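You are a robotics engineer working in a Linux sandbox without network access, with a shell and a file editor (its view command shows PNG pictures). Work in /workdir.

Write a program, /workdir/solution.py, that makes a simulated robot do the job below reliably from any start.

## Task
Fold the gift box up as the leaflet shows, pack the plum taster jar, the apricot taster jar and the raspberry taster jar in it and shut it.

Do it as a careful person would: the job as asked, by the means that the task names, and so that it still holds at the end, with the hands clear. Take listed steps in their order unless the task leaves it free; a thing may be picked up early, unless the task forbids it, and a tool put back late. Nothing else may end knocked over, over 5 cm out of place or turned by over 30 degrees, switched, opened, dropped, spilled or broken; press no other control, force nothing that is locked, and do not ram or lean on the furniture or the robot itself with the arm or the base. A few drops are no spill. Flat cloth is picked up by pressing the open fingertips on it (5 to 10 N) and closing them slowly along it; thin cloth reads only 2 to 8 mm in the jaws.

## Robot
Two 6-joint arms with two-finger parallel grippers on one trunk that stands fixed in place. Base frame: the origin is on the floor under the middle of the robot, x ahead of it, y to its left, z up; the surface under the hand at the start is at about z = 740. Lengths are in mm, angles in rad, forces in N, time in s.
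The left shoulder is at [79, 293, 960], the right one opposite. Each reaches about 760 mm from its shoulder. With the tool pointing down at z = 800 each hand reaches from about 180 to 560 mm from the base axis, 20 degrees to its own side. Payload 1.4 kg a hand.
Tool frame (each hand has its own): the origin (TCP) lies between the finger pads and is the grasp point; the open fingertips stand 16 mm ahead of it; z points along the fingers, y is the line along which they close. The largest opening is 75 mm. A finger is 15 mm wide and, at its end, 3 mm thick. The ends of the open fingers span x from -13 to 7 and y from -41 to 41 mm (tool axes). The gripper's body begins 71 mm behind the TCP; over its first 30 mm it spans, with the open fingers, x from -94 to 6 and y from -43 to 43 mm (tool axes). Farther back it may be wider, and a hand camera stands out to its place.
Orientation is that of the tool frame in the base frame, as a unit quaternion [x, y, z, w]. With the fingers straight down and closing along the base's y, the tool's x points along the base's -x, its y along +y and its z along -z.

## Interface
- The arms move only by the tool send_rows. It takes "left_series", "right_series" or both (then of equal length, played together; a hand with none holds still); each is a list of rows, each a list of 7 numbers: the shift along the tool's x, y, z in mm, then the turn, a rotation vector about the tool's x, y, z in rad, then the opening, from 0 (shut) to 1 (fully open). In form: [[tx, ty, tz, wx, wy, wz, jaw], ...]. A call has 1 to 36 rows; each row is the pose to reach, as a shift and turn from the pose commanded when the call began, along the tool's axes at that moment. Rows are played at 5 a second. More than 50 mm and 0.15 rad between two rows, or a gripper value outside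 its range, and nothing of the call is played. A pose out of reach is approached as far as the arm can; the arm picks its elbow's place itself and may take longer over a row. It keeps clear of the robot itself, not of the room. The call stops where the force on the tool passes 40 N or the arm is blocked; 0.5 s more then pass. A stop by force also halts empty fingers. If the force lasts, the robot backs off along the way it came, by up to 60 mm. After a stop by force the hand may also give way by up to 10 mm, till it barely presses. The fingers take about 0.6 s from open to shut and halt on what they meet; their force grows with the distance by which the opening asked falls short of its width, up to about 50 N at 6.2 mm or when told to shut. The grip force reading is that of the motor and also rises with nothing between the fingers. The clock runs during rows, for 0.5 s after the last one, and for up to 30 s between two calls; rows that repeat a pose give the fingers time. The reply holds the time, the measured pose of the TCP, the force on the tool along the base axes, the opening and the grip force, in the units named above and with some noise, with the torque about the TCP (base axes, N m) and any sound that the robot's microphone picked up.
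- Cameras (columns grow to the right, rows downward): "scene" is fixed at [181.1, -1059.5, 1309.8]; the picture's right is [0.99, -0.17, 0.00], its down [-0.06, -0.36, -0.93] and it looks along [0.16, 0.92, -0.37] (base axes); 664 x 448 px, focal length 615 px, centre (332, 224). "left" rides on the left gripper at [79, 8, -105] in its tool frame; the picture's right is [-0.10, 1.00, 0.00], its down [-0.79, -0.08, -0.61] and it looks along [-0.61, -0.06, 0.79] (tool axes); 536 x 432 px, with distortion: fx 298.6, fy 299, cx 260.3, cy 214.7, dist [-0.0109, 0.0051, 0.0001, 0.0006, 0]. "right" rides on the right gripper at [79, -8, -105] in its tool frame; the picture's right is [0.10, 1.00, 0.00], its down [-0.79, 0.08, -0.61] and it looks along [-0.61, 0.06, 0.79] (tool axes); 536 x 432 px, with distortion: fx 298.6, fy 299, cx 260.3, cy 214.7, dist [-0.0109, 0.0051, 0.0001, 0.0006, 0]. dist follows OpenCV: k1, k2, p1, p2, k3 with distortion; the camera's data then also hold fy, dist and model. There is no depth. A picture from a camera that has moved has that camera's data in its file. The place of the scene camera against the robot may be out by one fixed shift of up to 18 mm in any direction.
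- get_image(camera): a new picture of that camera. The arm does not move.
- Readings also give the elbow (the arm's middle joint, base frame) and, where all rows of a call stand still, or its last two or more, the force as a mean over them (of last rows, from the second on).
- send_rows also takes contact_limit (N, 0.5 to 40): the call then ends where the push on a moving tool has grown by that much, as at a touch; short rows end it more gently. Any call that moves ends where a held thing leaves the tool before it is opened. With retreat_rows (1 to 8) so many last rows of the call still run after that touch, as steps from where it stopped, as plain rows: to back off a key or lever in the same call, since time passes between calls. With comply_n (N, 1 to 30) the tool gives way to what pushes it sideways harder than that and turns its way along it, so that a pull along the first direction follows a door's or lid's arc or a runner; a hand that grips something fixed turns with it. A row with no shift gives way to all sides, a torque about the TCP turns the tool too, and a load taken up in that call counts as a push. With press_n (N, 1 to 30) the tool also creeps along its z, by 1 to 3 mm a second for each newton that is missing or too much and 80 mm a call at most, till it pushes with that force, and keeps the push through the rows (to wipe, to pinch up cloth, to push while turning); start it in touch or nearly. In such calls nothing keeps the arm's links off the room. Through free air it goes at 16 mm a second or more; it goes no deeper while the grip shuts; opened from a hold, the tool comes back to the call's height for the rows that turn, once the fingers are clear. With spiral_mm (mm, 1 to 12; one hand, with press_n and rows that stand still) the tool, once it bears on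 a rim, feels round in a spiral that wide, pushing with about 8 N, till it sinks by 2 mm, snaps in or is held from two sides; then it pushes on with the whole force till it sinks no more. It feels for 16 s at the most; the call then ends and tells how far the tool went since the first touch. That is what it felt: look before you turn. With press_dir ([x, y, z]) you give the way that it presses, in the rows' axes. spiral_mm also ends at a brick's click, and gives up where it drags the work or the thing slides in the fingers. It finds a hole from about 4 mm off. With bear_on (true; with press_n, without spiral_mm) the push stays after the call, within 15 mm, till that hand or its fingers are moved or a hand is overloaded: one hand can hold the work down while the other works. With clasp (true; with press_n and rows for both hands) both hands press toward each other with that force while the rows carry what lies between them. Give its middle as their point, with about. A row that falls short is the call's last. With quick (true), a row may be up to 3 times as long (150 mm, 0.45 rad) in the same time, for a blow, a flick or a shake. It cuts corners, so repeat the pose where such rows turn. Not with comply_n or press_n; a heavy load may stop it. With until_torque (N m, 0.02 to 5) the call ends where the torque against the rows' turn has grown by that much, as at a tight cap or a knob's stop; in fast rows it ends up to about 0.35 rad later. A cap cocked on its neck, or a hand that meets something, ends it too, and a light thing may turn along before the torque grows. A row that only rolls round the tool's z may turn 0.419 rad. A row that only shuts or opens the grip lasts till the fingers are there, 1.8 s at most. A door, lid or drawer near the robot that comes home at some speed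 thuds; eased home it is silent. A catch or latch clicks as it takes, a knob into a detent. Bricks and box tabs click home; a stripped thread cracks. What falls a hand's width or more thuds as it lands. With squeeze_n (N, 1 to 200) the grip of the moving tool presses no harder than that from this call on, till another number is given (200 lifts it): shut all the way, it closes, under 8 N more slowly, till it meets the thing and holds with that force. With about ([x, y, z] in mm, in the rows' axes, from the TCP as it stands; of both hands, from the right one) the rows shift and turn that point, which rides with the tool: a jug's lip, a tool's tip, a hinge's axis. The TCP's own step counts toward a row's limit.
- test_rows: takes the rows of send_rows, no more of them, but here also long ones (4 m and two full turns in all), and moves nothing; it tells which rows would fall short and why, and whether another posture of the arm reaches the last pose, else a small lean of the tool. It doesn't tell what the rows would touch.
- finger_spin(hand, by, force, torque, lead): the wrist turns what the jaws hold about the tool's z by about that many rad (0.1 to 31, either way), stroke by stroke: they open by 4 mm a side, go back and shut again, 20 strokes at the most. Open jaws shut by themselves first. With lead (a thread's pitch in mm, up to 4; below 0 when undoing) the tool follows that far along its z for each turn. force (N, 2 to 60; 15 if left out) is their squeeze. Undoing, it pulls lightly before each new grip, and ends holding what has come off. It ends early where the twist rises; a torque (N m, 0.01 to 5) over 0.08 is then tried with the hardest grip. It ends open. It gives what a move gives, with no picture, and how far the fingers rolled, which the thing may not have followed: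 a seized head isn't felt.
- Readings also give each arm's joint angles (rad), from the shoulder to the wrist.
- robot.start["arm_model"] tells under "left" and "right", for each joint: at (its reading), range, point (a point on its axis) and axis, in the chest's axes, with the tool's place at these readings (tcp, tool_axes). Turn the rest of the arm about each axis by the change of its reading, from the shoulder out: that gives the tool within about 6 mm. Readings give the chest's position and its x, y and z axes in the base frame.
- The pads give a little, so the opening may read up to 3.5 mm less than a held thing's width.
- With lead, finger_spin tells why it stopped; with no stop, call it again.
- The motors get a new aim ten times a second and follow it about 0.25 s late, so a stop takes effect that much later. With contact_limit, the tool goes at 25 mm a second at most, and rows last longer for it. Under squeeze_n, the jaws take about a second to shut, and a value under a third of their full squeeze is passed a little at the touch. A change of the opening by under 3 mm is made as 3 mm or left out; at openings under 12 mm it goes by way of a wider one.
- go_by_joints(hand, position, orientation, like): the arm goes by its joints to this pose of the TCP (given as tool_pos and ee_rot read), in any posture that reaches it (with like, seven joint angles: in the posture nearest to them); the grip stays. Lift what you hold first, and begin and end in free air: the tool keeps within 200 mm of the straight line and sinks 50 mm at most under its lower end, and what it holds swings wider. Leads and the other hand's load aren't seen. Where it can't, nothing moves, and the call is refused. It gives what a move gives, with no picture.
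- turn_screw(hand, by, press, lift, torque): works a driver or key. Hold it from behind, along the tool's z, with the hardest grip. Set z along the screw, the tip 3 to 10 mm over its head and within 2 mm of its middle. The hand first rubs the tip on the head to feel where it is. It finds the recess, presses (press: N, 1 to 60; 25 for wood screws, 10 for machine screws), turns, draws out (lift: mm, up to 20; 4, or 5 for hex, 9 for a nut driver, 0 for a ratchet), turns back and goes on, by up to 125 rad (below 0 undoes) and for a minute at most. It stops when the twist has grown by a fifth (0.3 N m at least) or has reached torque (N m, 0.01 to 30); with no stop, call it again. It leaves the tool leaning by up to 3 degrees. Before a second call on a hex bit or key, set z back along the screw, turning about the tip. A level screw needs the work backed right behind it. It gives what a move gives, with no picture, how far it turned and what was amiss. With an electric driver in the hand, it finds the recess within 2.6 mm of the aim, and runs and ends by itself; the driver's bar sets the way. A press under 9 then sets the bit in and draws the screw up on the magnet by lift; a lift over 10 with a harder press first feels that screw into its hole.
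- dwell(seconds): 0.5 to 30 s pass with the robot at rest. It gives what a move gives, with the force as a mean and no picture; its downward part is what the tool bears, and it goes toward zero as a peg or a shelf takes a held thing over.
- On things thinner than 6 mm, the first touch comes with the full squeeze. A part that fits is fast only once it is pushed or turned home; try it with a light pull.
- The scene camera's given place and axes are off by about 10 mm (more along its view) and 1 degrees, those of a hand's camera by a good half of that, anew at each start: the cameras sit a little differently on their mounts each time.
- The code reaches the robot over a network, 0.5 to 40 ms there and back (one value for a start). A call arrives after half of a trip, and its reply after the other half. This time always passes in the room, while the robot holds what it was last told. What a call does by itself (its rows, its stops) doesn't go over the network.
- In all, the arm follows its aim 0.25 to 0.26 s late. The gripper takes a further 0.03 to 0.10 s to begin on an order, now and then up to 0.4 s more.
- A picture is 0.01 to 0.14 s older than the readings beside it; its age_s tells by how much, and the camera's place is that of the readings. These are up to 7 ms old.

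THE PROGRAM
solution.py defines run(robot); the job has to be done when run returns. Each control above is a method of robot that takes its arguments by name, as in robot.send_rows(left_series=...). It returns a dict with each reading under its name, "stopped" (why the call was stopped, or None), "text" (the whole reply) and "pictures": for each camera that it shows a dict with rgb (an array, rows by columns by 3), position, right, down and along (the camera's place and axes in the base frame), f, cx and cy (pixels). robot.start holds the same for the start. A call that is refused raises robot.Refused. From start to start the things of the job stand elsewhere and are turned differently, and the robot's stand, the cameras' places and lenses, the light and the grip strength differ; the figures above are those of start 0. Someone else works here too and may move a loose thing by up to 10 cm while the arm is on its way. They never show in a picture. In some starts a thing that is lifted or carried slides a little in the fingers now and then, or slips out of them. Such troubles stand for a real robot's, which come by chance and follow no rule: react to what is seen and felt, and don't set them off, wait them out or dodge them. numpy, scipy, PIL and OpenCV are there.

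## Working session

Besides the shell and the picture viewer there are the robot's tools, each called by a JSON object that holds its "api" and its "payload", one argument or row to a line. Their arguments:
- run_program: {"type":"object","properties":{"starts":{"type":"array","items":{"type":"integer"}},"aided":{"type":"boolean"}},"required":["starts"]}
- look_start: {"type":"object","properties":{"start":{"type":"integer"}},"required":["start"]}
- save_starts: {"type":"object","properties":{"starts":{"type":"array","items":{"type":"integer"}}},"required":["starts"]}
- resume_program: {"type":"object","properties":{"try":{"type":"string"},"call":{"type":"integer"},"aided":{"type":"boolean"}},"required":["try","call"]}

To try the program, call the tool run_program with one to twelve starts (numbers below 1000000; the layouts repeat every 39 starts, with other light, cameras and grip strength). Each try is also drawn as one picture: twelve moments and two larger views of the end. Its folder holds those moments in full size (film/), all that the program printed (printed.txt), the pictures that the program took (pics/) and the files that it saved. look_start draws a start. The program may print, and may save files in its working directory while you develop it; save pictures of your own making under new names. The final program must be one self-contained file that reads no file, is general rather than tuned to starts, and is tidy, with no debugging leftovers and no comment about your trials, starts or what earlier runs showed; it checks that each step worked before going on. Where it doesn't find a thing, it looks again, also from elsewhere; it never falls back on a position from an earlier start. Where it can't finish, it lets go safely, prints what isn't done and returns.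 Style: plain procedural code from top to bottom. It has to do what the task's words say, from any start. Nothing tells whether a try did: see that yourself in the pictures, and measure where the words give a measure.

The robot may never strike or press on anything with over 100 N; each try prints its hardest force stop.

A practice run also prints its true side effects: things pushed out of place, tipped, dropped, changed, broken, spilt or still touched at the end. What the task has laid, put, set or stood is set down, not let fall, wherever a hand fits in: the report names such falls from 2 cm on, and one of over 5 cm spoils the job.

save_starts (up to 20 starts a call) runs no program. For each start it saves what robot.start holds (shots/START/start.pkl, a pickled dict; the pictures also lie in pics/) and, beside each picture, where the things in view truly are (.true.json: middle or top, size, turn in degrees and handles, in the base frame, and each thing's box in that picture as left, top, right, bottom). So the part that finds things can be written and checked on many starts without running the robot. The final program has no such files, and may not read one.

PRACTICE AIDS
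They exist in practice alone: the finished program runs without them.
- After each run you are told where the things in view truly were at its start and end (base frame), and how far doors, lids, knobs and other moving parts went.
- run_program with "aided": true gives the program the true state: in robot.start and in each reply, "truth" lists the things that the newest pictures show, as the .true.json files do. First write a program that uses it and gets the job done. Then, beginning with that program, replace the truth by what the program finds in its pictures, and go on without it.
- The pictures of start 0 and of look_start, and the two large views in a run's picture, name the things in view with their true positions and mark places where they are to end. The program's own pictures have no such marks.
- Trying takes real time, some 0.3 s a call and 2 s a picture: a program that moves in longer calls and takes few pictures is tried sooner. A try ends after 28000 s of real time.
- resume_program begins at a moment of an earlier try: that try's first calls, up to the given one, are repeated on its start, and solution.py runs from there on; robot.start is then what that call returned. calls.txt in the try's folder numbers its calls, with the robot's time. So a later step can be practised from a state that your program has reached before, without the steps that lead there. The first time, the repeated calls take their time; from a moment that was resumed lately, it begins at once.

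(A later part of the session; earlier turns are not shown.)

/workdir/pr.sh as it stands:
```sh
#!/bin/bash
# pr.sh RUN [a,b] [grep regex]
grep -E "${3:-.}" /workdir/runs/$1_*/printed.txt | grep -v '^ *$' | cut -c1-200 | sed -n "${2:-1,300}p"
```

```bash
cd /workdir; ./pr.sh 058
```

```text
/workdir/runs/058_start2/printed.txt:#0 === find_everything t=0 real=0 box=[417 -24 -61] pjar=[490 249 758] ajar=[570 197 758] rjar=[475 -300 758]
/workdir/runs/058_start2/printed.txt:#10 seen 732 de[1.2 -4 0.2] |
/workdir/runs/058_start2/printed.txt:#10 === clear_the_room t=8 real=20
/workdir/runs/058_start2/printed.txt:#14 jars [495 245]e6 [475 -310]e10 [570 200]e3
/workdir/runs/058_start2/printed.txt:#17 jar [475 -305 740] [475 -310 740]
/workdir/runs/058_start2/printed.txt:#19 picked r tip[267 -86 34] err[-2 -1 -1] op42 rjar=[475 -299 758]
/workdir/runs/058_start2/printed.txt:#21 parked r tip[372 -146 34] err[2 -4 1] op42 rjar=[475 -420 759]
/workdir/runs/058_start2/printed.txt:#27 jars [495 245]e6 [470 -420]e5 [570 200]e3 rjar=[475 -420 758]
/workdir/runs/058_start2/printed.txt:#30 jar [493 246 740] [495 245 740]
/workdir/runs/058_start2/printed.txt:#32 picked l tip[-204 196 33] err[-2 -3 -2] op42 pjar=[490 248 759]
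/workdir/runs/058_start2/printed.txt:#34 parked l tip[-356 285 33] err[-2 0 0] op42 pjar=[494 424 758]
/workdir/runs/058_start2/printed.txt:#40 jars [465 -420]e10 [570 200]e3
/workdir/runs/058_start2/printed.txt:#44 jars [570 200]e3 [470 -425]e7 [500 420]e7
/workdir/runs/058_start2/printed.txt:#47 jar [575 195 740] [570 200 740]
/workdir/runs/058_start2/printed.txt:#49 picked l tip[-115 247 35] err[3 1 0] op42 ajar=[570 197 759]
/workdir/runs/058_start2/printed.txt:#51 parked l tip[-406 194 34] err[-1 0 1] op42 ajar=[385 420 759]
/workdir/runs/058_start2/printed.txt:#57 jars [470 -420]e5 [385 420]e0 ajar=[385 420 758]
/workdir/runs/058_start2/printed.txt:#61 jars [470 -420]e5 [385 420]e0 [500 420]e7
/workdir/runs/058_start2/printed.txt:#62 === place_blank t=71 real=157
/workdir/runs/058_start2/printed.txt:#62 goal [390 -55 0]
/workdir/runs/058_start2/printed.txt:#62 drag [390 -55 360] [-60 130 70 -80]
/workdir/runs/058_start2/printed.txt:#64 dragged l tip[-130 -12 3] err[3 14 3] op0 box=[388 -38 -20]
/workdir/runs/058_start2/printed.txt:#69 seen 618 de[1.9 -4.7 0.2] |
/workdir/runs/058_start2/printed.txt:#70 drag [390 -55 360] [0 235 70 -80]
/workdir/runs/058_start2/printed.txt:#72 dragged l tip[-59 215 3] err[16 5 3] op0 box=[382 -45 -9]
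/workdir/runs/058_start2/printed.txt:#77 seen 552 de[1.3 -4.4 0.2] |
/workdir/runs/058_start2/printed.txt:#78 drag [390 -55 360] [60 235 70 -80]
/workdir/runs/058_start2/printed.txt:#80 dragged l tip[45 237 3] err[14 0 3] op0 box=[382 -46 -7]
/workdir/runs/058_start2/printed.txt:#85 seen 538 de[0.8 -4.1 -0.7] | box=[382 -46 -6]
/workdir/runs/058_start2/printed.txt:#86 drag [390 -55 360] [60 235 70 -80]
/workdir/runs/058_start2/printed.txt:#88 dragged l tip[52 235 3] err[12 -1 3] op0 box=[381 -47 -6]
/workdir/runs/058_start2/printed.txt:#93 seen 530 de[0.8 -4 -0.4] | box=[382 -47 -5]
/workdir/runs/058_start2/printed.txt:#94 drag [390 -55 360] [60 235 70 -80]
/workdir/runs/058_start2/printed.txt:#96 dragged l tip[58 235 3] err[12 -1 3] op0
/workdir/runs/058_start2/printed.txt:#101 seen 532 de[0.8 -4.2 -0.1] |
/workdir/runs/058_start2/printed.txt:#102 drag [390 -55 360] [60 235 70 -80]
/workdir/runs/058_start2/printed.txt:#104 dragged l tip[57 236 3] err[11 0 3] op0
/workdir/runs/058_start2/printed.txt:#109 seen 529 de[1.4 -4.3 0.1] |
/workdir/runs/058_start2/printed.txt:#110 drag [390 -55 360] [60 235 70 -80]
/workdir/runs/058_start2/printed.txt:#112 dragged l tip[58 234 3] err[12 -2 3] op0
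/workdir/runs/058_start2/printed.txt:#117 seen 530 de[1.3 -4.5 0.3] |
/workdir/runs/058_start2/printed.txt:#118 drag [390 -55 360] [60 235 70 -80]
/workdir/runs/058_start2/printed.txt:#120 dragged l tip[59 234 3] err[11 -2 3] op0
/workdir/runs/058_start2/printed.txt:#125 seen 529 de[1.2 -4.7 -0.6] | box=[382 -47 -4]
/workdir/runs/058_start2/printed.txt:#126 === raise_long_walls t=188 real=396
/workdir/runs/058_start2/printed.txt:#148 seen 534 de[0.9 -4.6 -0.6] |
/workdir/runs/058_start2/printed.txt:#153 shut r tip[16 -53 -2] err[-6 -7 -2] op61 box=[381 -52 -4]
/workdir/runs/058_start2/printed.txt:#154 rolled r tip[18 -48 -1] err[-4 -2 -1] op57 front=38
/workdir/runs/058_start2/printed.txt:#160 seen 540 de[1.5 -5 -0.6] | box=[381 -51 -4] front=13
/workdir/runs/058_start2/printed.txt:#165 shut l tip[-15 211 0] err[-5 5 0] op58 box=[382 -48 -4]
/workdir/runs/058_start2/printed.txt:#166 rolled l tip[-13 206 1] err[-3 0 1] op54 tuck=42
/workdir/runs/058_start2/printed.txt:#172 seen 509 de[0.7 -4.7 -0.6] | tuck=15
/workdir/runs/058_start2/printed.txt:#174 hold r tip[19 -35 -3] err[-1 0 -3] op0
/workdir/runs/058_start2/printed.txt:#175 under l tip[-9 260 3] err[1 5 1] op40
/workdir/runs/058_start2/printed.txt:#176 108 l tip[-11 -3 177] err[-1 -1 -1] op40 back=99 lid=10 tuck=21
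/workdir/runs/058_start2/printed.txt:#182 seen 474 de[1 -4.5 -0.5] | back=43 lid=1 tuck=17
/workdir/runs/058_start2/printed.txt:#184 hold r tip[20 -35 -2] err[0 0 -2] op0
/workdir/runs/058_start2/printed.txt:#185 140 l tip[-11 21 34] err[-1 5 -1] op0 back=138 lbe=-6 rbe=-6
/workdir/runs/058_start2/printed.txt:#186 alone l tip[-11 21 33] err[-1 4 -2] op0 back=140 lbe=-8 rbe=-8
/workdir/runs/058_start2/printed.txt:#187 pressed l tip[-16 17 21] err[-6 6 -4] op0 back=150 lbe=-28 rbe=-28
/workdir/runs/058_start2/printed.txt:#193 seen 514 de[0.8 -3.9 -0.6] tuck-4 | box=[381 -53 -4] back=86 lbe=-13 rbe=-13
/workdir/runs/058_start2/printed.txt:#195 hold l tip[2 7 -1] err[-3 0 -1] op0
/workdir/runs/058_start2/printed.txt:#196 under r tip[-31 -101 0] err[-5 -1 -1] op40
/workdir/runs/058_start2/printed.txt:#197 140 r tip[-16 -24 26] err[10 -6 2] op19 front=142 lfe=-14 rfe=-14
/workdir/runs/058_start2/printed.txt:#198 alone r tip[-18 -20 25] err[8 -2 1] op20 box=[380 -49 -4] back=84
/workdir/runs/058_start2/printed.txt:#199 pressed r tip[-21 -16 20] err[5 -2 -5] op20 box=[379 -48 -4] front=148 lfe=-26 rfe=-26
/workdir/runs/058_start2/printed.txt:#205 seen 535 de[0.4 -3.7 -0.6] tuck-3 | box=[375 -31 -6] front=86 lfe=-10 rfe=-10
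/workdir/runs/058_start2/printed.txt:#206 === turn_box t=355 real=759
/workdir/runs/058_start2/printed.txt:#208 gripped l tip[-44 -56 26] err[-4 1 -2] op3 box=[375 -33 -7] front=89
/workdir/runs/058_start2/printed.txt:#209 turned l tip[-16 45 34] err[11 -12 5] op3 box=[420 -32 -90] tilt=4 front=87 back=82 ro=4
/workdir/runs/058_start2/printed.txt:#214 seen 873 de[0.8 -2.8 0 ] | tilt=0 ro=0
/workdir/runs/058_start2/printed.txt:#215 === fold_ears t=379 real=822
/workdir/runs/058_start2/printed.txt:#219 shut l tip[-157 -11 -2] err[-7 -11 -2] op62 box=[420 -29 -90]
/workdir/runs/058_start2/printed.txt:#220 rolled l tip[-151 -6 0] err[-1 -6 0] op55 lt=13 li=37
/workdir/runs/058_start2/printed.txt:#226 seen 874 de[1.1 -3 0.2] | box=[421 -30 -90] lt=1 li=13
/workdir/runs/058_start2/printed.txt:#231 shut r tip[155 -8 -2] err[5 -8 -2] op64 box=[422 -34 -90]
/workdir/runs/058_start2/printed.txt:#232 rolled r tip[151 -4 -1] err[1 -4 -1] op55 rt=12 ri=39
/workdir/runs/058_start2/printed.txt:#238 seen 874 de[1.1 -3 0.2] | box=[422 -33 -90] back=80 rt=1 ri=14
/workdir/runs/058_start2/printed.txt:#240 hold r tip[45 -12 1] err[0 -4 1] op0
/workdir/runs/058_start2/printed.txt:#241 ear l tip[-60 -47 16] err[-2 -6 -1] op0 front=81 lfe=167
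/workdir/runs/058_start2/printed.txt:#243 ear l tip[-60 46 19] err[-2 4 1] op0 box=[422 -32 -90] back=75 lfe=86 lbe=166
/workdir/runs/058_start2/printed.txt:#249 seen 884 de[1.2 -4.3 0.2] lfe-6 | lbe=86
/workdir/runs/058_start2/printed.txt:#251 hold l tip[-47 -14 2] err[-2 -6 2] op0
/workdir/runs/058_start2/printed.txt:#252 ear r tip[60 -48 17] err[2 -6 0] op0 box=[422 -33 -90] front=79 rfe=167
/workdir/runs/058_start2/printed.txt:#254 ear r tip[62 45 20] err[3 1 1] op0 back=73 rfe=86 rbe=160
/workdir/runs/058_start2/printed.txt:#260 seen 837 de[0.6 -3 0.2] lfe-6 rfe-10 GROSS | box=[423 -33 -90] rbe=82
/workdir/runs/058_start2/printed.txt:#263 in r tip[99 -2 46] err[0 -2 1] op30 box=[423 -32 -90] front=92 back=88 lid=-1 tuck=14 rfe=93 rbe=84
/workdir/runs/058_start2/printed.txt:#265 in r tip[98 -5 49] err[-1 -5 4] op30 box=[431 -30 -89] back=84 rfe=87 rbe=82
/workdir/runs/058_start2/printed.txt:#271 seen 885 de[1 -3.2 0.2] | front=87
/workdir/runs/058_start2/printed.txt:#274 in r tip[98 -5 49] err[-1 -5 4] op30 box=[439 -27 -88] front=93 rfe=89
/workdir/runs/058_start2/printed.txt:#276 in r tip[98 -4 49] err[-1 -4 4] op30 box=[447 -24 -88] rfe=87
/workdir/runs/058_start2/printed.txt:#282 seen 876 de[1.7 -3.1 -0 ] | front=87
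/workdir/runs/058_start2/printed.txt:#285 in r tip[97 -3 49] err[-2 -3 4] op30 box=[455 -21 -87] front=93 rfe=89
/workdir/runs/058_start2/printed.txt:#287 in r tip[97 -5 49] err[-2 -5 4] op30 box=[463 -18 -87] rfe=87
/workdir/runs/058_start2/printed.txt:#293 seen 853 de[1.3 -4 -0.1] li-3 | front=87
/workdir/runs/058_start2/printed.txt:#294 === fold_sides t=562 real=1200
/workdir/runs/058_start2/printed.txt:#295 hold l tip[-47 -14 2] err[-2 -6 2] op0
/workdir/runs/058_start2/printed.txt:#296 under r tip[199 0 1] err[3 0 -1] op40
/workdir/runs/058_start2/printed.txt:#297 97 r tip[97 -3 92] err[-3 -3 -2] op40 back=82 rbe=87 ro=80 rt=8 ri=25
/workdir/runs/058_start2/printed.txt:#303 seen 730 de[1.3 -4.3 -0.1] li-3 ri-5 | rbe=82 ro=37 rt=1 ri=16
/workdir/runs/058_start2/printed.txt:#305 hold l tip[-46 -14 1] err[-1 -6 1] op0 box=[463 -19 -87]
/workdir/runs/058_start2/printed.txt:#307 ridge r tip[84 -13 47] err[1 -11 -6] op34 rfe=109 rbe=98 ro=91 rt=78 ri=33
/workdir/runs/058_start2/printed.txt:#308 c r tip[82 -5 22] err[0 -3 0] op18 rfe=89 rbe=91 rt=83 ri=83
/workdir/runs/058_start2/printed.txt:#309 pinch 20.8 r tip[96 -4 37] err[1 -2 1] op9 rt=67 ri=113
/workdir/runs/058_start2/printed.txt:#310 slid r tip[97 -13 24] err[2 -17 -9] op9 back=85 rt=80 ri=100 SOUND click, click
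/workdir/runs/058_start2/printed.txt:#312 open r tip[94 -2 33] err[-1 0 5] op15 box=[464 -19 -87] back=88
/workdir/runs/058_start2/printed.txt:#313 back r tip[84 -2 54] err[2 0 -4] op32 rt=78
/workdir/runs/058_start2/printed.txt:#314 ridge r tip[85 -7 43] err[2 -5 -10] op34 rt=94 ri=86
/workdir/runs/058_start2/printed.txt:#320 seen 585 de[1.2 -4.1 -0 ] li-4 rfe-6 rt-8 ri+4 | rbe=89
/workdir/runs/058_start2/printed.txt:#322 hold r tip[40 -4 1] err[-5 4 1] op0 back=86 lid=-6
/workdir/runs/058_start2/printed.txt:#323 under l tip[-201 2 3] err[-5 2 2] op40
/workdir/runs/058_start2/printed.txt:#324 97 l tip[-96 -2 95] err[4 -2 2] op40 lo=81 lt=8 li=24
/workdir/runs/058_start2/printed.txt:#330 seen 570 de[1.4 -4.4 -0.1] lt+4 li-6 rfe-6 rt-10 ri+5 | tuck=19 lo=37 lt=1 li=15
/workdir/runs/058_start2/printed.txt:#332 hold r tip[41 -2 1] err[-4 6 1] op0
/workdir/runs/058_start2/printed.txt:#334 ridge l tip[-85 -8 44] err[-2 -6 -9] op35 lfe=90 lbe=90 lo=90 lt=99 li=26
/workdir/runs/058_start2/printed.txt:#335 c l tip[-80 -6 22] err[2 -4 0] op23 lt=97 li=62
/workdir/runs/058_start2/printed.txt:#336 pinch 19.7 l tip[-96 -4 37] err[-1 -2 1] op9 lt=72 li=108
/workdir/runs/058_start2/printed.txt:#337 slid l tip[-101 -12 23] err[-6 -16 -10] op9 front=89 lt=82 li=98 SOUND click, click
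/workdir/runs/058_start2/printed.txt:#339 open l tip[-93 -1 31] err[2 1 3] op15
/workdir/runs/058_start2/printed.txt:#340 back l tip[-84 -5 55] err[-2 -3 -3] op33 li=96
/workdir/runs/058_start2/printed.txt:#341 ridge l tip[-87 -9 44] err[-4 -7 -9] op34 lt=95 li=86
/workdir/runs/058_start2/printed.txt:#347 seen 582 de[2.1 -3.6 -0.3] lfe-8 lt-4 rbe-5 rt-13 ri+5 | lid=-1
/workdir/runs/058_start2/printed.txt:#348 === pack_jars t=689 real=1481
/workdir/runs/058_start2/printed.txt:#352 jars [470 -425]e7 [390 420]e5
/workdir/runs/058_start2/printed.txt:#356 jars [390 420]e5 [470 -425]e7 [500 420]e7
/workdir/runs/058_start2/printed.txt:#359 jar [387 420 740] [390 420 740]
/workdir/runs/058_start2/printed.txt:#361 picked l tip[-446 -55 34] err[0 3 -1] op42 ajar=[385 421 759]
/workdir/runs/058_start2/printed.txt:#362 down l tip[1 16 38] err[1 -1 2] op42 back=89 ajar=[476 -21 762]
/workdir/runs/058_start2/printed.txt:#364 open l tip[0 17 39] err[0 0 3] op51 ajar=[477 -21 761]
/workdir/runs/058_start2/printed.txt:#369 seen 590 de[2.1 -3.7 -0.3] lt-4 rbe-5 rt-16 ri+6 | ajar=[476 -18 761]
/workdir/runs/058_start2/printed.txt:#374 jars [485 -25]e11 [470 -425]e7
/workdir/runs/058_start2/printed.txt:#377 jar [475 -430 740] [470 -425 740]
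/workdir/runs/058_start2/printed.txt:#379 picked r tip[408 -10 36] err[1 0 1] op42 rjar=[474 -421 759]
/workdir/runs/058_start2/printed.txt:#380 down r tip[-39 -22 40] err[-1 0 4] op42 rjar=[439 18 763]t4
/workdir/runs/058_start2/printed.txt:#382 open r tip[-39 -21 41] err[-1 1 5] op51 ajar=[477 -21 761] rjar=[439 16 761]
/workdir/runs/058_start2/printed.txt:#387 seen 596 de[2.1 -3.5 -0.3] lt-4 rt-19 ri+7 |
/workdir/runs/058_start2/printed.txt:#392 jars [485 -30]e12
/workdir/runs/058_start2/printed.txt:#395 jar [451 20 740] [485 -30 740] box=[469 -19 -84] lid=-3 ajar=[482 -20 761] rjar=[443 15 761]
/workdir/runs/058_start2/printed.txt:#397 jar [492 -21 740] [451 20 740] box=[470 -19 -84] ajar=[483 -20 761]
/workdir/runs/058_start2/printed.txt:#399 jar [454 21 740] [492 -21 740] box=[473 -20 -82] tuck=17 ajar=[486 -21 761] rjar=[445 13 761]
/workdir/runs/058_start2/printed.txt:#405 seen 597 de[1.4 -3.6 -0.3] lt-4 rt-20 ri+8 | box=[476 -21 -81] lid=-1 ajar=[489 -21 761] rjar=[447 11 761]
/workdir/runs/058_start2/printed.txt:#410 jars [500 -30]e14
/workdir/runs/058_start2/printed.txt:#413 jar [462 20 740] [500 -30 740] box=[480 -21 -79] lid=-3 ajar=[493 -21 761] rjar=[450 10 761]
/workdir/runs/058_start2/printed.txt:#415 jar [502 -22 740] [462 20 740]
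/workdir/runs/058_start2/printed.txt:#421 seen 612 de[1.4 -3.5 -0.1] lt-4 rbe-5 rt-21 ri+9 |
/workdir/runs/058_start2/printed.txt:#426 jars [505 -30]e15
/workdir/runs/058_start2/printed.txt:#429 jar [463 20 740] [505 -30 740] box=[482 -21 -78] ajar=[495 -21 761] rjar=[452 9 761]
/workdir/runs/058_start2/printed.txt:#431 jar [506 -22 740] [463 20 740] box=[483 -21 -77] lid=-1 ajar=[496 -21 761]
/workdir/runs/058_start2/printed.txt:#437 seen 607 de[0.9 -3.6 -0.8] lt-4 rbe-5 rt-22 ri+10 |
/workdir/runs/058_start2/printed.txt:#442 jars [505 -30]e13
/workdir/runs/058_start2/printed.txt:#445 jar [463 20 740] [505 -30 740]
/workdir/runs/058_start2/printed.txt:#447 jar [506 -21 740] [463 20 740] rjar=[453 9 761]
/workdir/runs/058_start2/printed.txt:#453 seen 612 de[1.7 -3.6 -0.4] lt-4 rbe-5 rt-23 ri+11 |
/workdir/runs/058_start2/printed.txt:#458 jars [510 -30]e17
/workdir/runs/058_start2/printed.txt:#461 jar [468 20 740] [510 -30 740] box=[486 -21 -75] lid=-3 ajar=[499 -20 761] rjar=[455 8 761]
/workdir/runs/058_start2/printed.txt:#463 jar [511 -21 740] [468 20 740] box=[487 -21 -75] lid=-1 ajar=[500 -20 761]
/workdir/runs/058_start2/printed.txt:#469 seen 611 de[1 -3.4 -0.5] lt-4 rfe-9 rbe-5 rt-23 ri+12 |
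/workdir/runs/058_start2/printed.txt:#474 jars [510 -25]e11
/workdir/runs/058_start2/printed.txt:#477 jar [507 -31 740] [510 -25 740] box=[512 -51 -88] tuck=21 ajar=[523 -49 761] rjar=[485 -12 761]
/workdir/runs/058_start2/printed.txt:#483 seen 582 de[1.2 -3.6 -0.3] lfe-10 lt-4 rfe-10 rt-24 ri+13 |
< truncated lines 162-165 >
...ajar=[502 172 758] rjar=[386 -404 758]
/workdir/runs/058_start22/printed.txt:#10 seen 624 de[4.1 -0.8 -0.4] |
/workdir/runs/058_start22/printed.txt:#10 === clear_the_room t=9 real=24
/workdir/runs/058_start22/printed.txt:#14 jars [385 280]e7 [390 -410]e7
/workdir/runs/058_start22/printed.txt:#18 jars [385 280]e7 [390 -410]e7 [505 170]e4
/workdir/runs/058_start22/printed.txt:#21 jar [382 275 740] [385 280 740]
/workdir/runs/058_start22/printed.txt:#23 picked l tip[-278 -40 32] err[2 -3 -3] op42
/workdir/runs/058_start22/printed.txt:#25 parked l tip[-408 -109 32] err[1 -3 -1] op42 pjar=[388 422 758]
/workdir/runs/058_start22/printed.txt:#31 jars [390 425]e4 [390 -410]e7
/workdir/runs/058_start22/printed.txt:#35 jars [390 -410]e7 [390 425]e4 [505 170]e4
/workdir/runs/058_start22/printed.txt:#38 jar [507 170 740] [505 170 740]
/workdir/runs/058_start22/printed.txt:#40 picked l tip[-256 122 34] err[0 -2 -1] op42 ajar=[502 172 759]
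/workdir/runs/058_start22/printed.txt:#42 parked l tip[-468 -10 32] err[0 -2 -1] op42 ajar=[501 421 759]
/workdir/runs/058_start22/printed.txt:#48 jars [390 425]e4 [390 -410]e7 [500 415]e6 ajar=[501 421 758]
/workdir/runs/058_start22/printed.txt:#49 === place_blank t=52 real=118
/workdir/runs/058_start22/printed.txt:#49 goal [345 55 180]
/workdir/runs/058_start22/printed.txt:#49 drag [345 55 180] [-150 0 0 235]
/workdir/runs/058_start22/printed.txt:#51 dragged l tip[-150 132 3] err[1 -42 3] op0 box=[304 32 -159]
/workdir/runs/058_start22/printed.txt:#56 seen 613 de[3.5 -0.7 0.3] | box=[321 35 -165]
/workdir/runs/058_start22/printed.txt:#57 drag [345 55 180] [-115 -80 -60 235]
/workdir/runs/058_start22/printed.txt:#59 dragged l tip[-127 -78 1] err[30 -17 1] op0 box=[320 42 -170]
/workdir/runs/058_start22/printed.txt:#64 seen 591 de[3.1 -0.1 -0.4] | box=[323 43 -171]
/workdir/runs/058_start22/printed.txt:#65 drag [345 55 180] [-115 -80 -60 235]
/workdir/runs/058_start22/printed.txt:#67 dragged l tip[-117 -84 1] err[29 -13 1] op0 box=[323 44 -172]
/workdir/runs/058_start22/printed.txt:#72 seen 585 de[2.8 -0.2 -0.2] | box=[325 44 -172]
/workdir/runs/058_start22/printed.txt:#73 drag [345 55 180] [-115 -80 -60 235]
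/workdir/runs/058_start22/printed.txt:#75 dragged l tip[-117 -81 2] err[27 -9 2] op0 box=[325 45 -172]
/workdir/runs/058_start22/printed.txt:#80 seen 590 de[3.7 -1.2 0 ] | box=[326 46 -173]
/workdir/runs/058_start22/printed.txt:#81 drag [345 55 180] [-115 -80 -60 235]
/workdir/runs/058_start22/printed.txt:#83 dragged l tip[-117 -84 2] err[24 -10 2] op0 box=[327 46 -173]
/workdir/runs/058_start22/printed.txt:#88 seen 593 de[3.6 -1 -0.4] |
/workdir/runs/058_start22/printed.txt:#89 drag [345 55 180] [-115 -80 -60 235]
/workdir/runs/058_start22/printed.txt:#91 dragged l tip[-116 -84 2] err[23 -9 2] op0
/workdir/runs/058_start22/printed.txt:#96 seen 602 de[3.2 -0.5 0.2] | box=[328 46 -174]
/workdir/runs/058_start22/printed.txt:#97 drag [345 55 180] [-115 -80 -60 235]
/workdir/runs/058_start22/printed.txt:#99 dragged l tip[-117 -82 2] err[21 -7 2] op0
/workdir/runs/058_start22/printed.txt:#104 seen 599 de[3.3 -0.9 -0.3] | box=[329 47 -174]
/workdir/runs/058_start22/printed.txt:#105 drag [345 55 180] [-115 -80 -60 235]
/workdir/runs/058_start22/printed.txt:#107 dragged l tip[-117 -83 2] err[19 -7 2] op0
/workdir/runs/058_start22/printed.txt:#112 seen 601 de[2.9 -0.6 0.4] | box=[330 47 -175]
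/workdir/runs/058_start22/printed.txt:#113 === raise_long_walls t=171 real=374
/workdir/runs/058_start22/printed.txt:#135 seen 600 de[2.6 -0.5 0.3] |
/workdir/runs/058_start22/printed.txt:#140 shut l tip[-12 -53 -2] err[10 -7 -2] op57 box=[330 52 -174]
/workdir/runs/058_start22/printed.txt:#141 rolled l tip[-18 -50 -1] err[4 -4 -1] op54 front=36
/workdir/runs/058_start22/printed.txt:#147 seen 592 de[2.8 -0.6 -0.5] | box=[330 51 -174] front=13
/workdir/runs/058_start22/printed.txt:#152 ! r tip[12 210 3] err[0 0 0] op63 box=[330 48 -174] STOP row 2 (right hand): the force on the tool passed its limit 
/workdir/runs/058_start22/printed.txt:#152 shut r tip[12 210 3] err[0 0 0] op63 STOP row 2 (right hand): the force on the tool passed its limit 
/workdir/runs/058_start22/printed.txt:#153 rolled r tip[14 206 3] err[1 -4 0] op56 box=[331 47 -174]
/workdir/runs/058_start22/printed.txt:#159 seen 594 de[2.2 -0.7 -0.3] |
/workdir/runs/058_start22/printed.txt:#164 shut r tip[25 214 -2] err[15 9 -2] op55 box=[332 42 -174]
/workdir/runs/058_start22/printed.txt:#165 rolled r tip[20 209 1] err[10 3 1] op51 tuck=40
/workdir/runs/058_start22/printed.txt:#171 seen 574 de[2.3 -0.7 -0.4] | tuck=14
/workdir/runs/058_start22/printed.txt:#173 hold l tip[-16 -35 -4] err[4 0 -4] op0
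/workdir/runs/058_start22/printed.txt:#174 under r tip[12 266 2] err[2 11 0] op40
/workdir/runs/058_start22/printed.txt:#175 108 r tip[13 -1 171] err[3 1 -7] op40 back=99 lid=10 tuck=19
/workdir/runs/058_start22/printed.txt:#181 seen 431 de[1.8 -0.9 -0.5] | back=44 lid=1 tuck=16
/workdir/runs/058_start22/printed.txt:#183 hold l tip[-15 -36 -4] err[5 -1 -4] op0
/workdir/runs/058_start22/printed.txt:#184 140 r tip[17 26 29] err[7 9 -5] op0 back=138 lbe=-6 rbe=-6
/workdir/runs/058_start22/printed.txt:#185 alone r tip[17 25 28] err[7 8 -7] op0 box=[331 42 -174] back=140 lbe=-8 rbe=-8
/workdir/runs/058_start22/printed.txt:#186 pressed r tip[22 25 17] err[12 13 -9] op0 back=150 lbe=-29 rbe=-29
/workdir/runs/058_start22/printed.txt:#192 seen 467 de[1.5 -2 0.3] tuck+4 | box=[331 47 -175] back=86 lbe=-14 rbe=-14
/workdir/runs/058_start22/printed.txt:#194 hold r tip[3 14 -2] err[8 7 -2] op0
/workdir/runs/058_start22/printed.txt:#195 ! l tip[27 -131 39] err[0 0 0] op40 SHORT left row 9 (row 9: the arm would meet the robot's body; short by 9.0 mm and 0.0 rad)
/workdir/runs/058_start22/printed.txt:#195 under l tip[27 -131 39] err[0 0 0] op40 SHORT left row 9 (row 9: the arm would meet the robot's body; short by 9.0 mm and 0.0 rad)
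/workdir/runs/058_start22/printed.txt:#196 ! l tip[27 -122 46] err[0 0 0] op40 SHORT left row 1 (row 1: the arm would meet the robot's body; short by 15.0 mm and 0.035 ra
/workdir/runs/058_start22/printed.txt:#196 140 l tip[27 -122 46] err[0 0 0] op40 SHORT left row 1 (row 1: the arm would meet the robot's body; short by 15.0 mm and 0.035 ra
/workdir/runs/058_start22/printed.txt:#197 alone l tip[28 -122 46] err[0 0 0] op40 box=[331 46 -175]
/workdir/runs/058_start22/printed.txt:#198 ! l tip[52 -37 7] err[0 0 0] op20 SHORT left row 7 (row 7: the arm would meet the robot's body; short by 4.0 mm and 0.017 rad
/workdir/runs/058_start22/printed.txt:#198 pressed l tip[52 -37 7] err[0 0 0] op20 SHORT left row 7 (row 7: the arm would meet the robot's body; short by 4.0 mm and 0.017 rad
/workdir/runs/058_start22/printed.txt:#204 seen 484 de[1.4 -1.1 0.3] tuck+4 rfe+3 |
/workdir/runs/058_start22/printed.txt:#206 hold r tip[3 15 -2] err[8 8 -2] op0
/workdir/runs/058_start22/printed.txt:#207 ! l tip[26 -130 37] err[0 0 0] op40 SHORT left row 9 (row 9: the arm would meet the robot's body; short by 9.0 mm and 0.0 rad)
/workdir/runs/058_start22/printed.txt:#207 under l tip[26 -130 37] err[0 0 0] op40 SHORT left row 9 (row 9: the arm would meet the robot's body; short by 9.0 mm and 0.0 rad)
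/workdir/runs/058_start22/printed.txt:#208 ! l tip[27 -123 44] err[0 0 0] op40 SHORT left row 1 (row 1: the arm would meet the robot's body; short by 16.0 mm and 0.035 ra
/workdir/runs/058_start22/printed.txt:#208 140 l tip[27 -123 44] err[0 0 0] op40 SHORT left row 1 (row 1: the arm would meet the robot's body; short by 16.0 mm and 0.035 ra
/workdir/runs/058_start22/printed.txt:#209 alone l tip[27 -123 44] err[0 0 0] op40
/workdir/runs/058_start22/printed.txt:#210 ! l tip[53 -39 7] err[0 0 0] op20 SHORT left row 7 (row 7: the arm would meet the robot's body; short by 4.0 mm and 0.017 rad
/workdir/runs/058_start22/printed.txt:#210 pressed l tip[53 -39 7] err[0 0 0] op20 SHORT left row 7 (row 7: the arm would meet the robot's body; short by 4.0 mm and 0.017 rad
/workdir/runs/058_start22/printed.txt:#216 seen 474 de[1.4 -1 0.3] tuck+4 |
/workdir/runs/058_start22/printed.txt:#218 hold r tip[4 15 -2] err[9 8 -2] op0
/workdir/runs/058_start22/printed.txt:#219 ! l tip[26 -130 38] err[0 0 0] op40 SHORT left row 9 (row 9: the arm would meet the robot's body; short by 8.0 mm and 0.0 rad)
/workdir/runs/058_start22/printed.txt:#219 under l tip[26 -130 38] err[0 0 0] op40 SHORT left row 9 (row 9: the arm would meet the robot's body; short by 8.0 mm and 0.0 rad)
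/workdir/runs/058_start22/printed.txt:#220 ! l tip[26 -123 45] err[0 0 0] op40 SHORT left row 1 (row 1: the arm would meet the robot's body; short by 17.0 mm and 0.035 ra
/workdir/runs/058_start22/printed.txt:#220 140 l tip[26 -123 45] err[0 0 0] op40 SHORT left row 1 (row 1: the arm would meet the robot's body; short by 17.0 mm and 0.035 ra
/workdir/runs/058_start22/printed.txt:#221 alone l tip[26 -123 45] err[0 0 0] op40 box=[331 46 -174]
/workdir/runs/058_start22/printed.txt:#222 ! l tip[52 -37 7] err[0 0 0] op20 SHORT left row 8 (row 8: the arm would meet the robot's body; short by 15.0 mm and 0.035 ra
/workdir/runs/058_start22/printed.txt:#222 pressed l tip[52 -37 7] err[0 0 0] op20 SHORT left row 8 (row 8: the arm would meet the robot's body; short by 15.0 mm and 0.035 ra
/workdir/runs/058_start22/printed.txt:#228 seen 465 de[1.2 -1.3 -0.7] tuck+4 rfe+4 |
/workdir/runs/058_start22/printed.txt:#230 hold r tip[2 14 -1] err[7 7 -1] op0
/workdir/runs/058_start22/printed.txt:#231 ! l tip[27 -132 39] err[0 0 0] op40 SHORT left row 9 (row 9: the arm would meet the robot's body; short by 11.0 mm and 0.0 rad)
/workdir/runs/058_start22/printed.txt:#231 under l tip[27 -132 39] err[0 0 0] op40 SHORT left row 9 (row 9: the arm would meet the robot's body; short by 11.0 mm and 0.0 rad)
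/workdir/runs/058_start22/printed.txt:#232 ! l tip[27 -123 46] err[0 0 0] op40 SHORT left row 1 (row 1: the arm would meet the robot's body; short by 16.0 mm and 0.035 ra
/workdir/runs/058_start22/printed.txt:#232 140 l tip[27 -123 46] err[0 0 0] op40 SHORT left row 1 (row 1: the arm would meet the robot's body; short by 16.0 mm and 0.035 ra
/workdir/runs/058_start22/printed.txt:#233 alone l tip[28 -123 46] err[0 0 0] op40
/workdir/runs/058_start22/printed.txt:#234 ! l tip[51 -37 6] err[0 0 0] op20 SHORT left row 8 (row 8: the arm would meet the robot's body; short by 14.0 mm and 0.035 ra
/workdir/runs/058_start22/printed.txt:#234 pressed l tip[51 -37 6] err[0 0 0] op20 SHORT left row 8 (row 8: the arm would meet the robot's body; short by 14.0 mm and 0.035 ra
/workdir/runs/058_start22/printed.txt:#240 seen 471 de[1.1 -1.4 -0.7] tuck+4 rfe+4 |
/workdir/runs/058_start22/printed.txt:#242 hold r tip[2 14 -1] err[7 7 -1] op0
/workdir/runs/058_start22/printed.txt:#243 ! l tip[27 -132 39] err[0 0 0] op40 box=[331 46 -175] SHORT left row 9 (row 9: the arm would meet the robot's body; short by 9.0 mm and 0.0 rad)
/workdir/runs/058_start22/printed.txt:#243 under l tip[27 -132 39] err[0 0 0] op40 SHORT left row 9 (row 9: the arm would meet the robot's body; short by 9.0 mm and 0.0 rad)
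/workdir/runs/058_start22/printed.txt:#244 ! l tip[27 -125 46] err[0 0 0] op40 SHORT left row 1 (row 1: the arm would meet the robot's body; short by 18.0 mm and 0.035 ra
/workdir/runs/058_start22/printed.txt:#244 140 l tip[27 -125 46] err[0 0 0] op40 SHORT left row 1 (row 1: the arm would meet the robot's body; short by 18.0 mm and 0.035 ra
/workdir/runs/058_start22/printed.txt:#245 alone l tip[27 -125 46] err[0 0 0] op40 box=[331 46 -174]
/workdir/runs/058_start22/printed.txt:#246 ! l tip[51 -35 8] err[0 0 0] op20 SHORT left row 7 (row 7: the arm would meet the robot's body; short by 6.0 mm and 0.017 rad
/workdir/runs/058_start22/printed.txt:#246 pressed l tip[51 -35 8] err[0 0 0] op20 SHORT left row 7 (row 7: the arm would meet the robot's body; short by 6.0 mm and 0.017 rad
/workdir/runs/058_start22/printed.txt:#252 seen 481 de[1 -1.4 -0.6] tuck+4 rfe+5 |
/workdir/runs/058_start22/printed.txt:#254 hold r tip[3 14 -3] err[8 7 -3] op0
/workdir/runs/058_start22/printed.txt:#255 ! l tip[26 -132 36] err[0 0 0] op40 SHORT left row 9 (row 9: the arm would meet the robot's body; short by 7.0 mm and 0.0 rad)
/workdir/runs/058_start22/printed.txt:#255 under l tip[26 -132 36] err[0 0 0] op40 SHORT left row 9 (row 9: the arm would meet the robot's body; short by 7.0 mm and 0.0 rad)
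/workdir/runs/058_start22/printed.txt:#256 ! l tip[26 -124 43] err[0 0 0] op40 SHORT left row 1 (row 1: the arm would meet the robot's body; short by 16.0 mm and 0.035 ra
/workdir/runs/058_start22/printed.txt:#256 140 l tip[26 -124 43] err[0 0 0] op40 SHORT left row 1 (row 1: the arm would meet the robot's body; short by 16.0 mm and 0.035 ra
/workdir/runs/058_start22/printed.txt:#257 alone l tip[26 -124 43] err[0 0 0] op40 box=[330 46 -174]
/workdir/runs/058_start22/printed.txt:#258 ! l tip[51 -36 8] err[0 0 0] op20 SHORT left row 7 (row 7: the arm would meet the robot's body; short by 6.0 mm and 0.017 rad
/workdir/runs/058_start22/printed.txt:#258 pressed l tip[51 -36 8] err[0 0 0] op20 SHORT left row 7 (row 7: the arm would meet the robot's body; short by 6.0 mm and 0.017 rad
/workdir/runs/058_start22/printed.txt:#264 seen 467 de[1.9 -1.7 -0.7] tuck+4 |
/workdir/runs/058_start22/printed.txt:#266 hold r tip[3 14 -3] err[8 7 -3] op0
/workdir/runs/058_start22/printed.txt:#267 ! l tip[29 -131 39] err[0 0 0] op40 SHORT left row 9 (row 9: the arm would meet the robot's body; short by 10.0 mm and 0.0 rad)
/workdir/runs/058_start22/printed.txt:#267 under l tip[29 -131 39] err[0 0 0] op40 SHORT left row 9 (row 9: the arm would meet the robot's body; short by 10.0 mm and 0.0 rad)
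/workdir/runs/058_start22/printed.txt:#268 ! l tip[29 -124 46] err[0 0 0] op40 SHORT left row 1 (row 1: the arm would meet the robot's body; short by 16.0 mm and 0.035 ra
/workdir/runs/058_start22/printed.txt:#268 140 l tip[29 -124 46] err[0 0 0] op40 SHORT left row 1 (row 1: the arm would meet the robot's body; short by 16.0 mm and 0.035 ra
/workdir/runs/058_start22/printed.txt:#269 alone l tip[29 -124 46] err[0 0 0] op40
/workdir/runs/058_start22/printed.txt:#270 ! l tip[53 -36 7] err[0 0 0] op20 SHORT left row 7 (row 7: the arm would meet the robot's body; short by 4.0 mm and 0.017 rad
/workdir/runs/058_start22/printed.txt:#270 pressed l tip[53 -36 7] err[0 0 0] op20 SHORT left row 7 (row 7: the arm would meet the robot's body; short by 4.0 mm and 0.017 rad
/workdir/runs/058_start22/printed.txt:#276 seen 458 de[1.7 -1.9 -0.7] tuck+4 rfe+3 |
/workdir/runs/058_start22/printed.txt:Not done: raising the front and back walls, turning the box, folding the ears in, rolling the side walls over, packing the jars, folding the lid's wings, shutting
/workdir/runs/058_start22/printed.txt:#277 end real=1099
/workdir/runs/058_start22/printed.txt:                                                                                                                                                                  
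```

```bash
cd /workdir; ls; wc -l src/*; cat mk2; cat pr.sh; cat state.sh
```

```text
__pycache__
belief.sh
dev
dry.py
dry2.py
dry3.py
ident.pkl
m0.png
m12.png
m24.png
m36.png
mk
mk2
mont.py
pics
pr.sh
runs
shots
solution.py
src
start0
state.sh
summ.py
t.png
   243 src/a_geom.py
   117 src/b_move.py
     1 src/bel.py
   398 src/c_see.py
     1 src/cheat.py
   176 src/d_fold.py
   163 src/d_prep.py
   104 src/dbg.py
   145 src/e_side.py
   164 src/f_lid.py
     2 src/on.py
     8 src/prim.py
     1 src/sta.py
    31 src/x1.py
    16 src/x10.py
     3 src/x11.py
    22 src/x2.py
     4 src/x3.py
    13 src/x4.py
    16 src/x5.py
    11 src/x6.py
     8 src/x7.py
    10 src/x8.py
     9 src/x9.py
  1666 total
#!/bin/bash
cd /workdir; cat src/a_geom.py src/b_move.py src/c_see.py src/d_prep.py src/d_fold.py src/e_side.py src/f_lid.py $(for f in "$@"; do echo src/$f.py; done) > solution.py; python3 -m py_compile solution.py
#!/bin/bash
# pr.sh RUN [a,b] [grep regex]
grep -E "${3:-.}" /workdir/runs/$1_*/printed.txt | grep -v '^ *$' | cut -c1-200 | sed -n "${2:-1,300}p"
#!/bin/bash
# dev only: inline the state of run $1 after call $2
python3 - "$1" "$2" <<'P'
import sys,pickle,base64,zlib,os,glob
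d=glob.glob(f'/workdir/runs/{sys.argv[1]}_*')[0]
open('/workdir/src/sta.py','w').write("STATE=%r\n"%base64.b64encode(pickle.load(open(d+'/states.pkl','rb'))[int(sys.argv[2])]))
P
```

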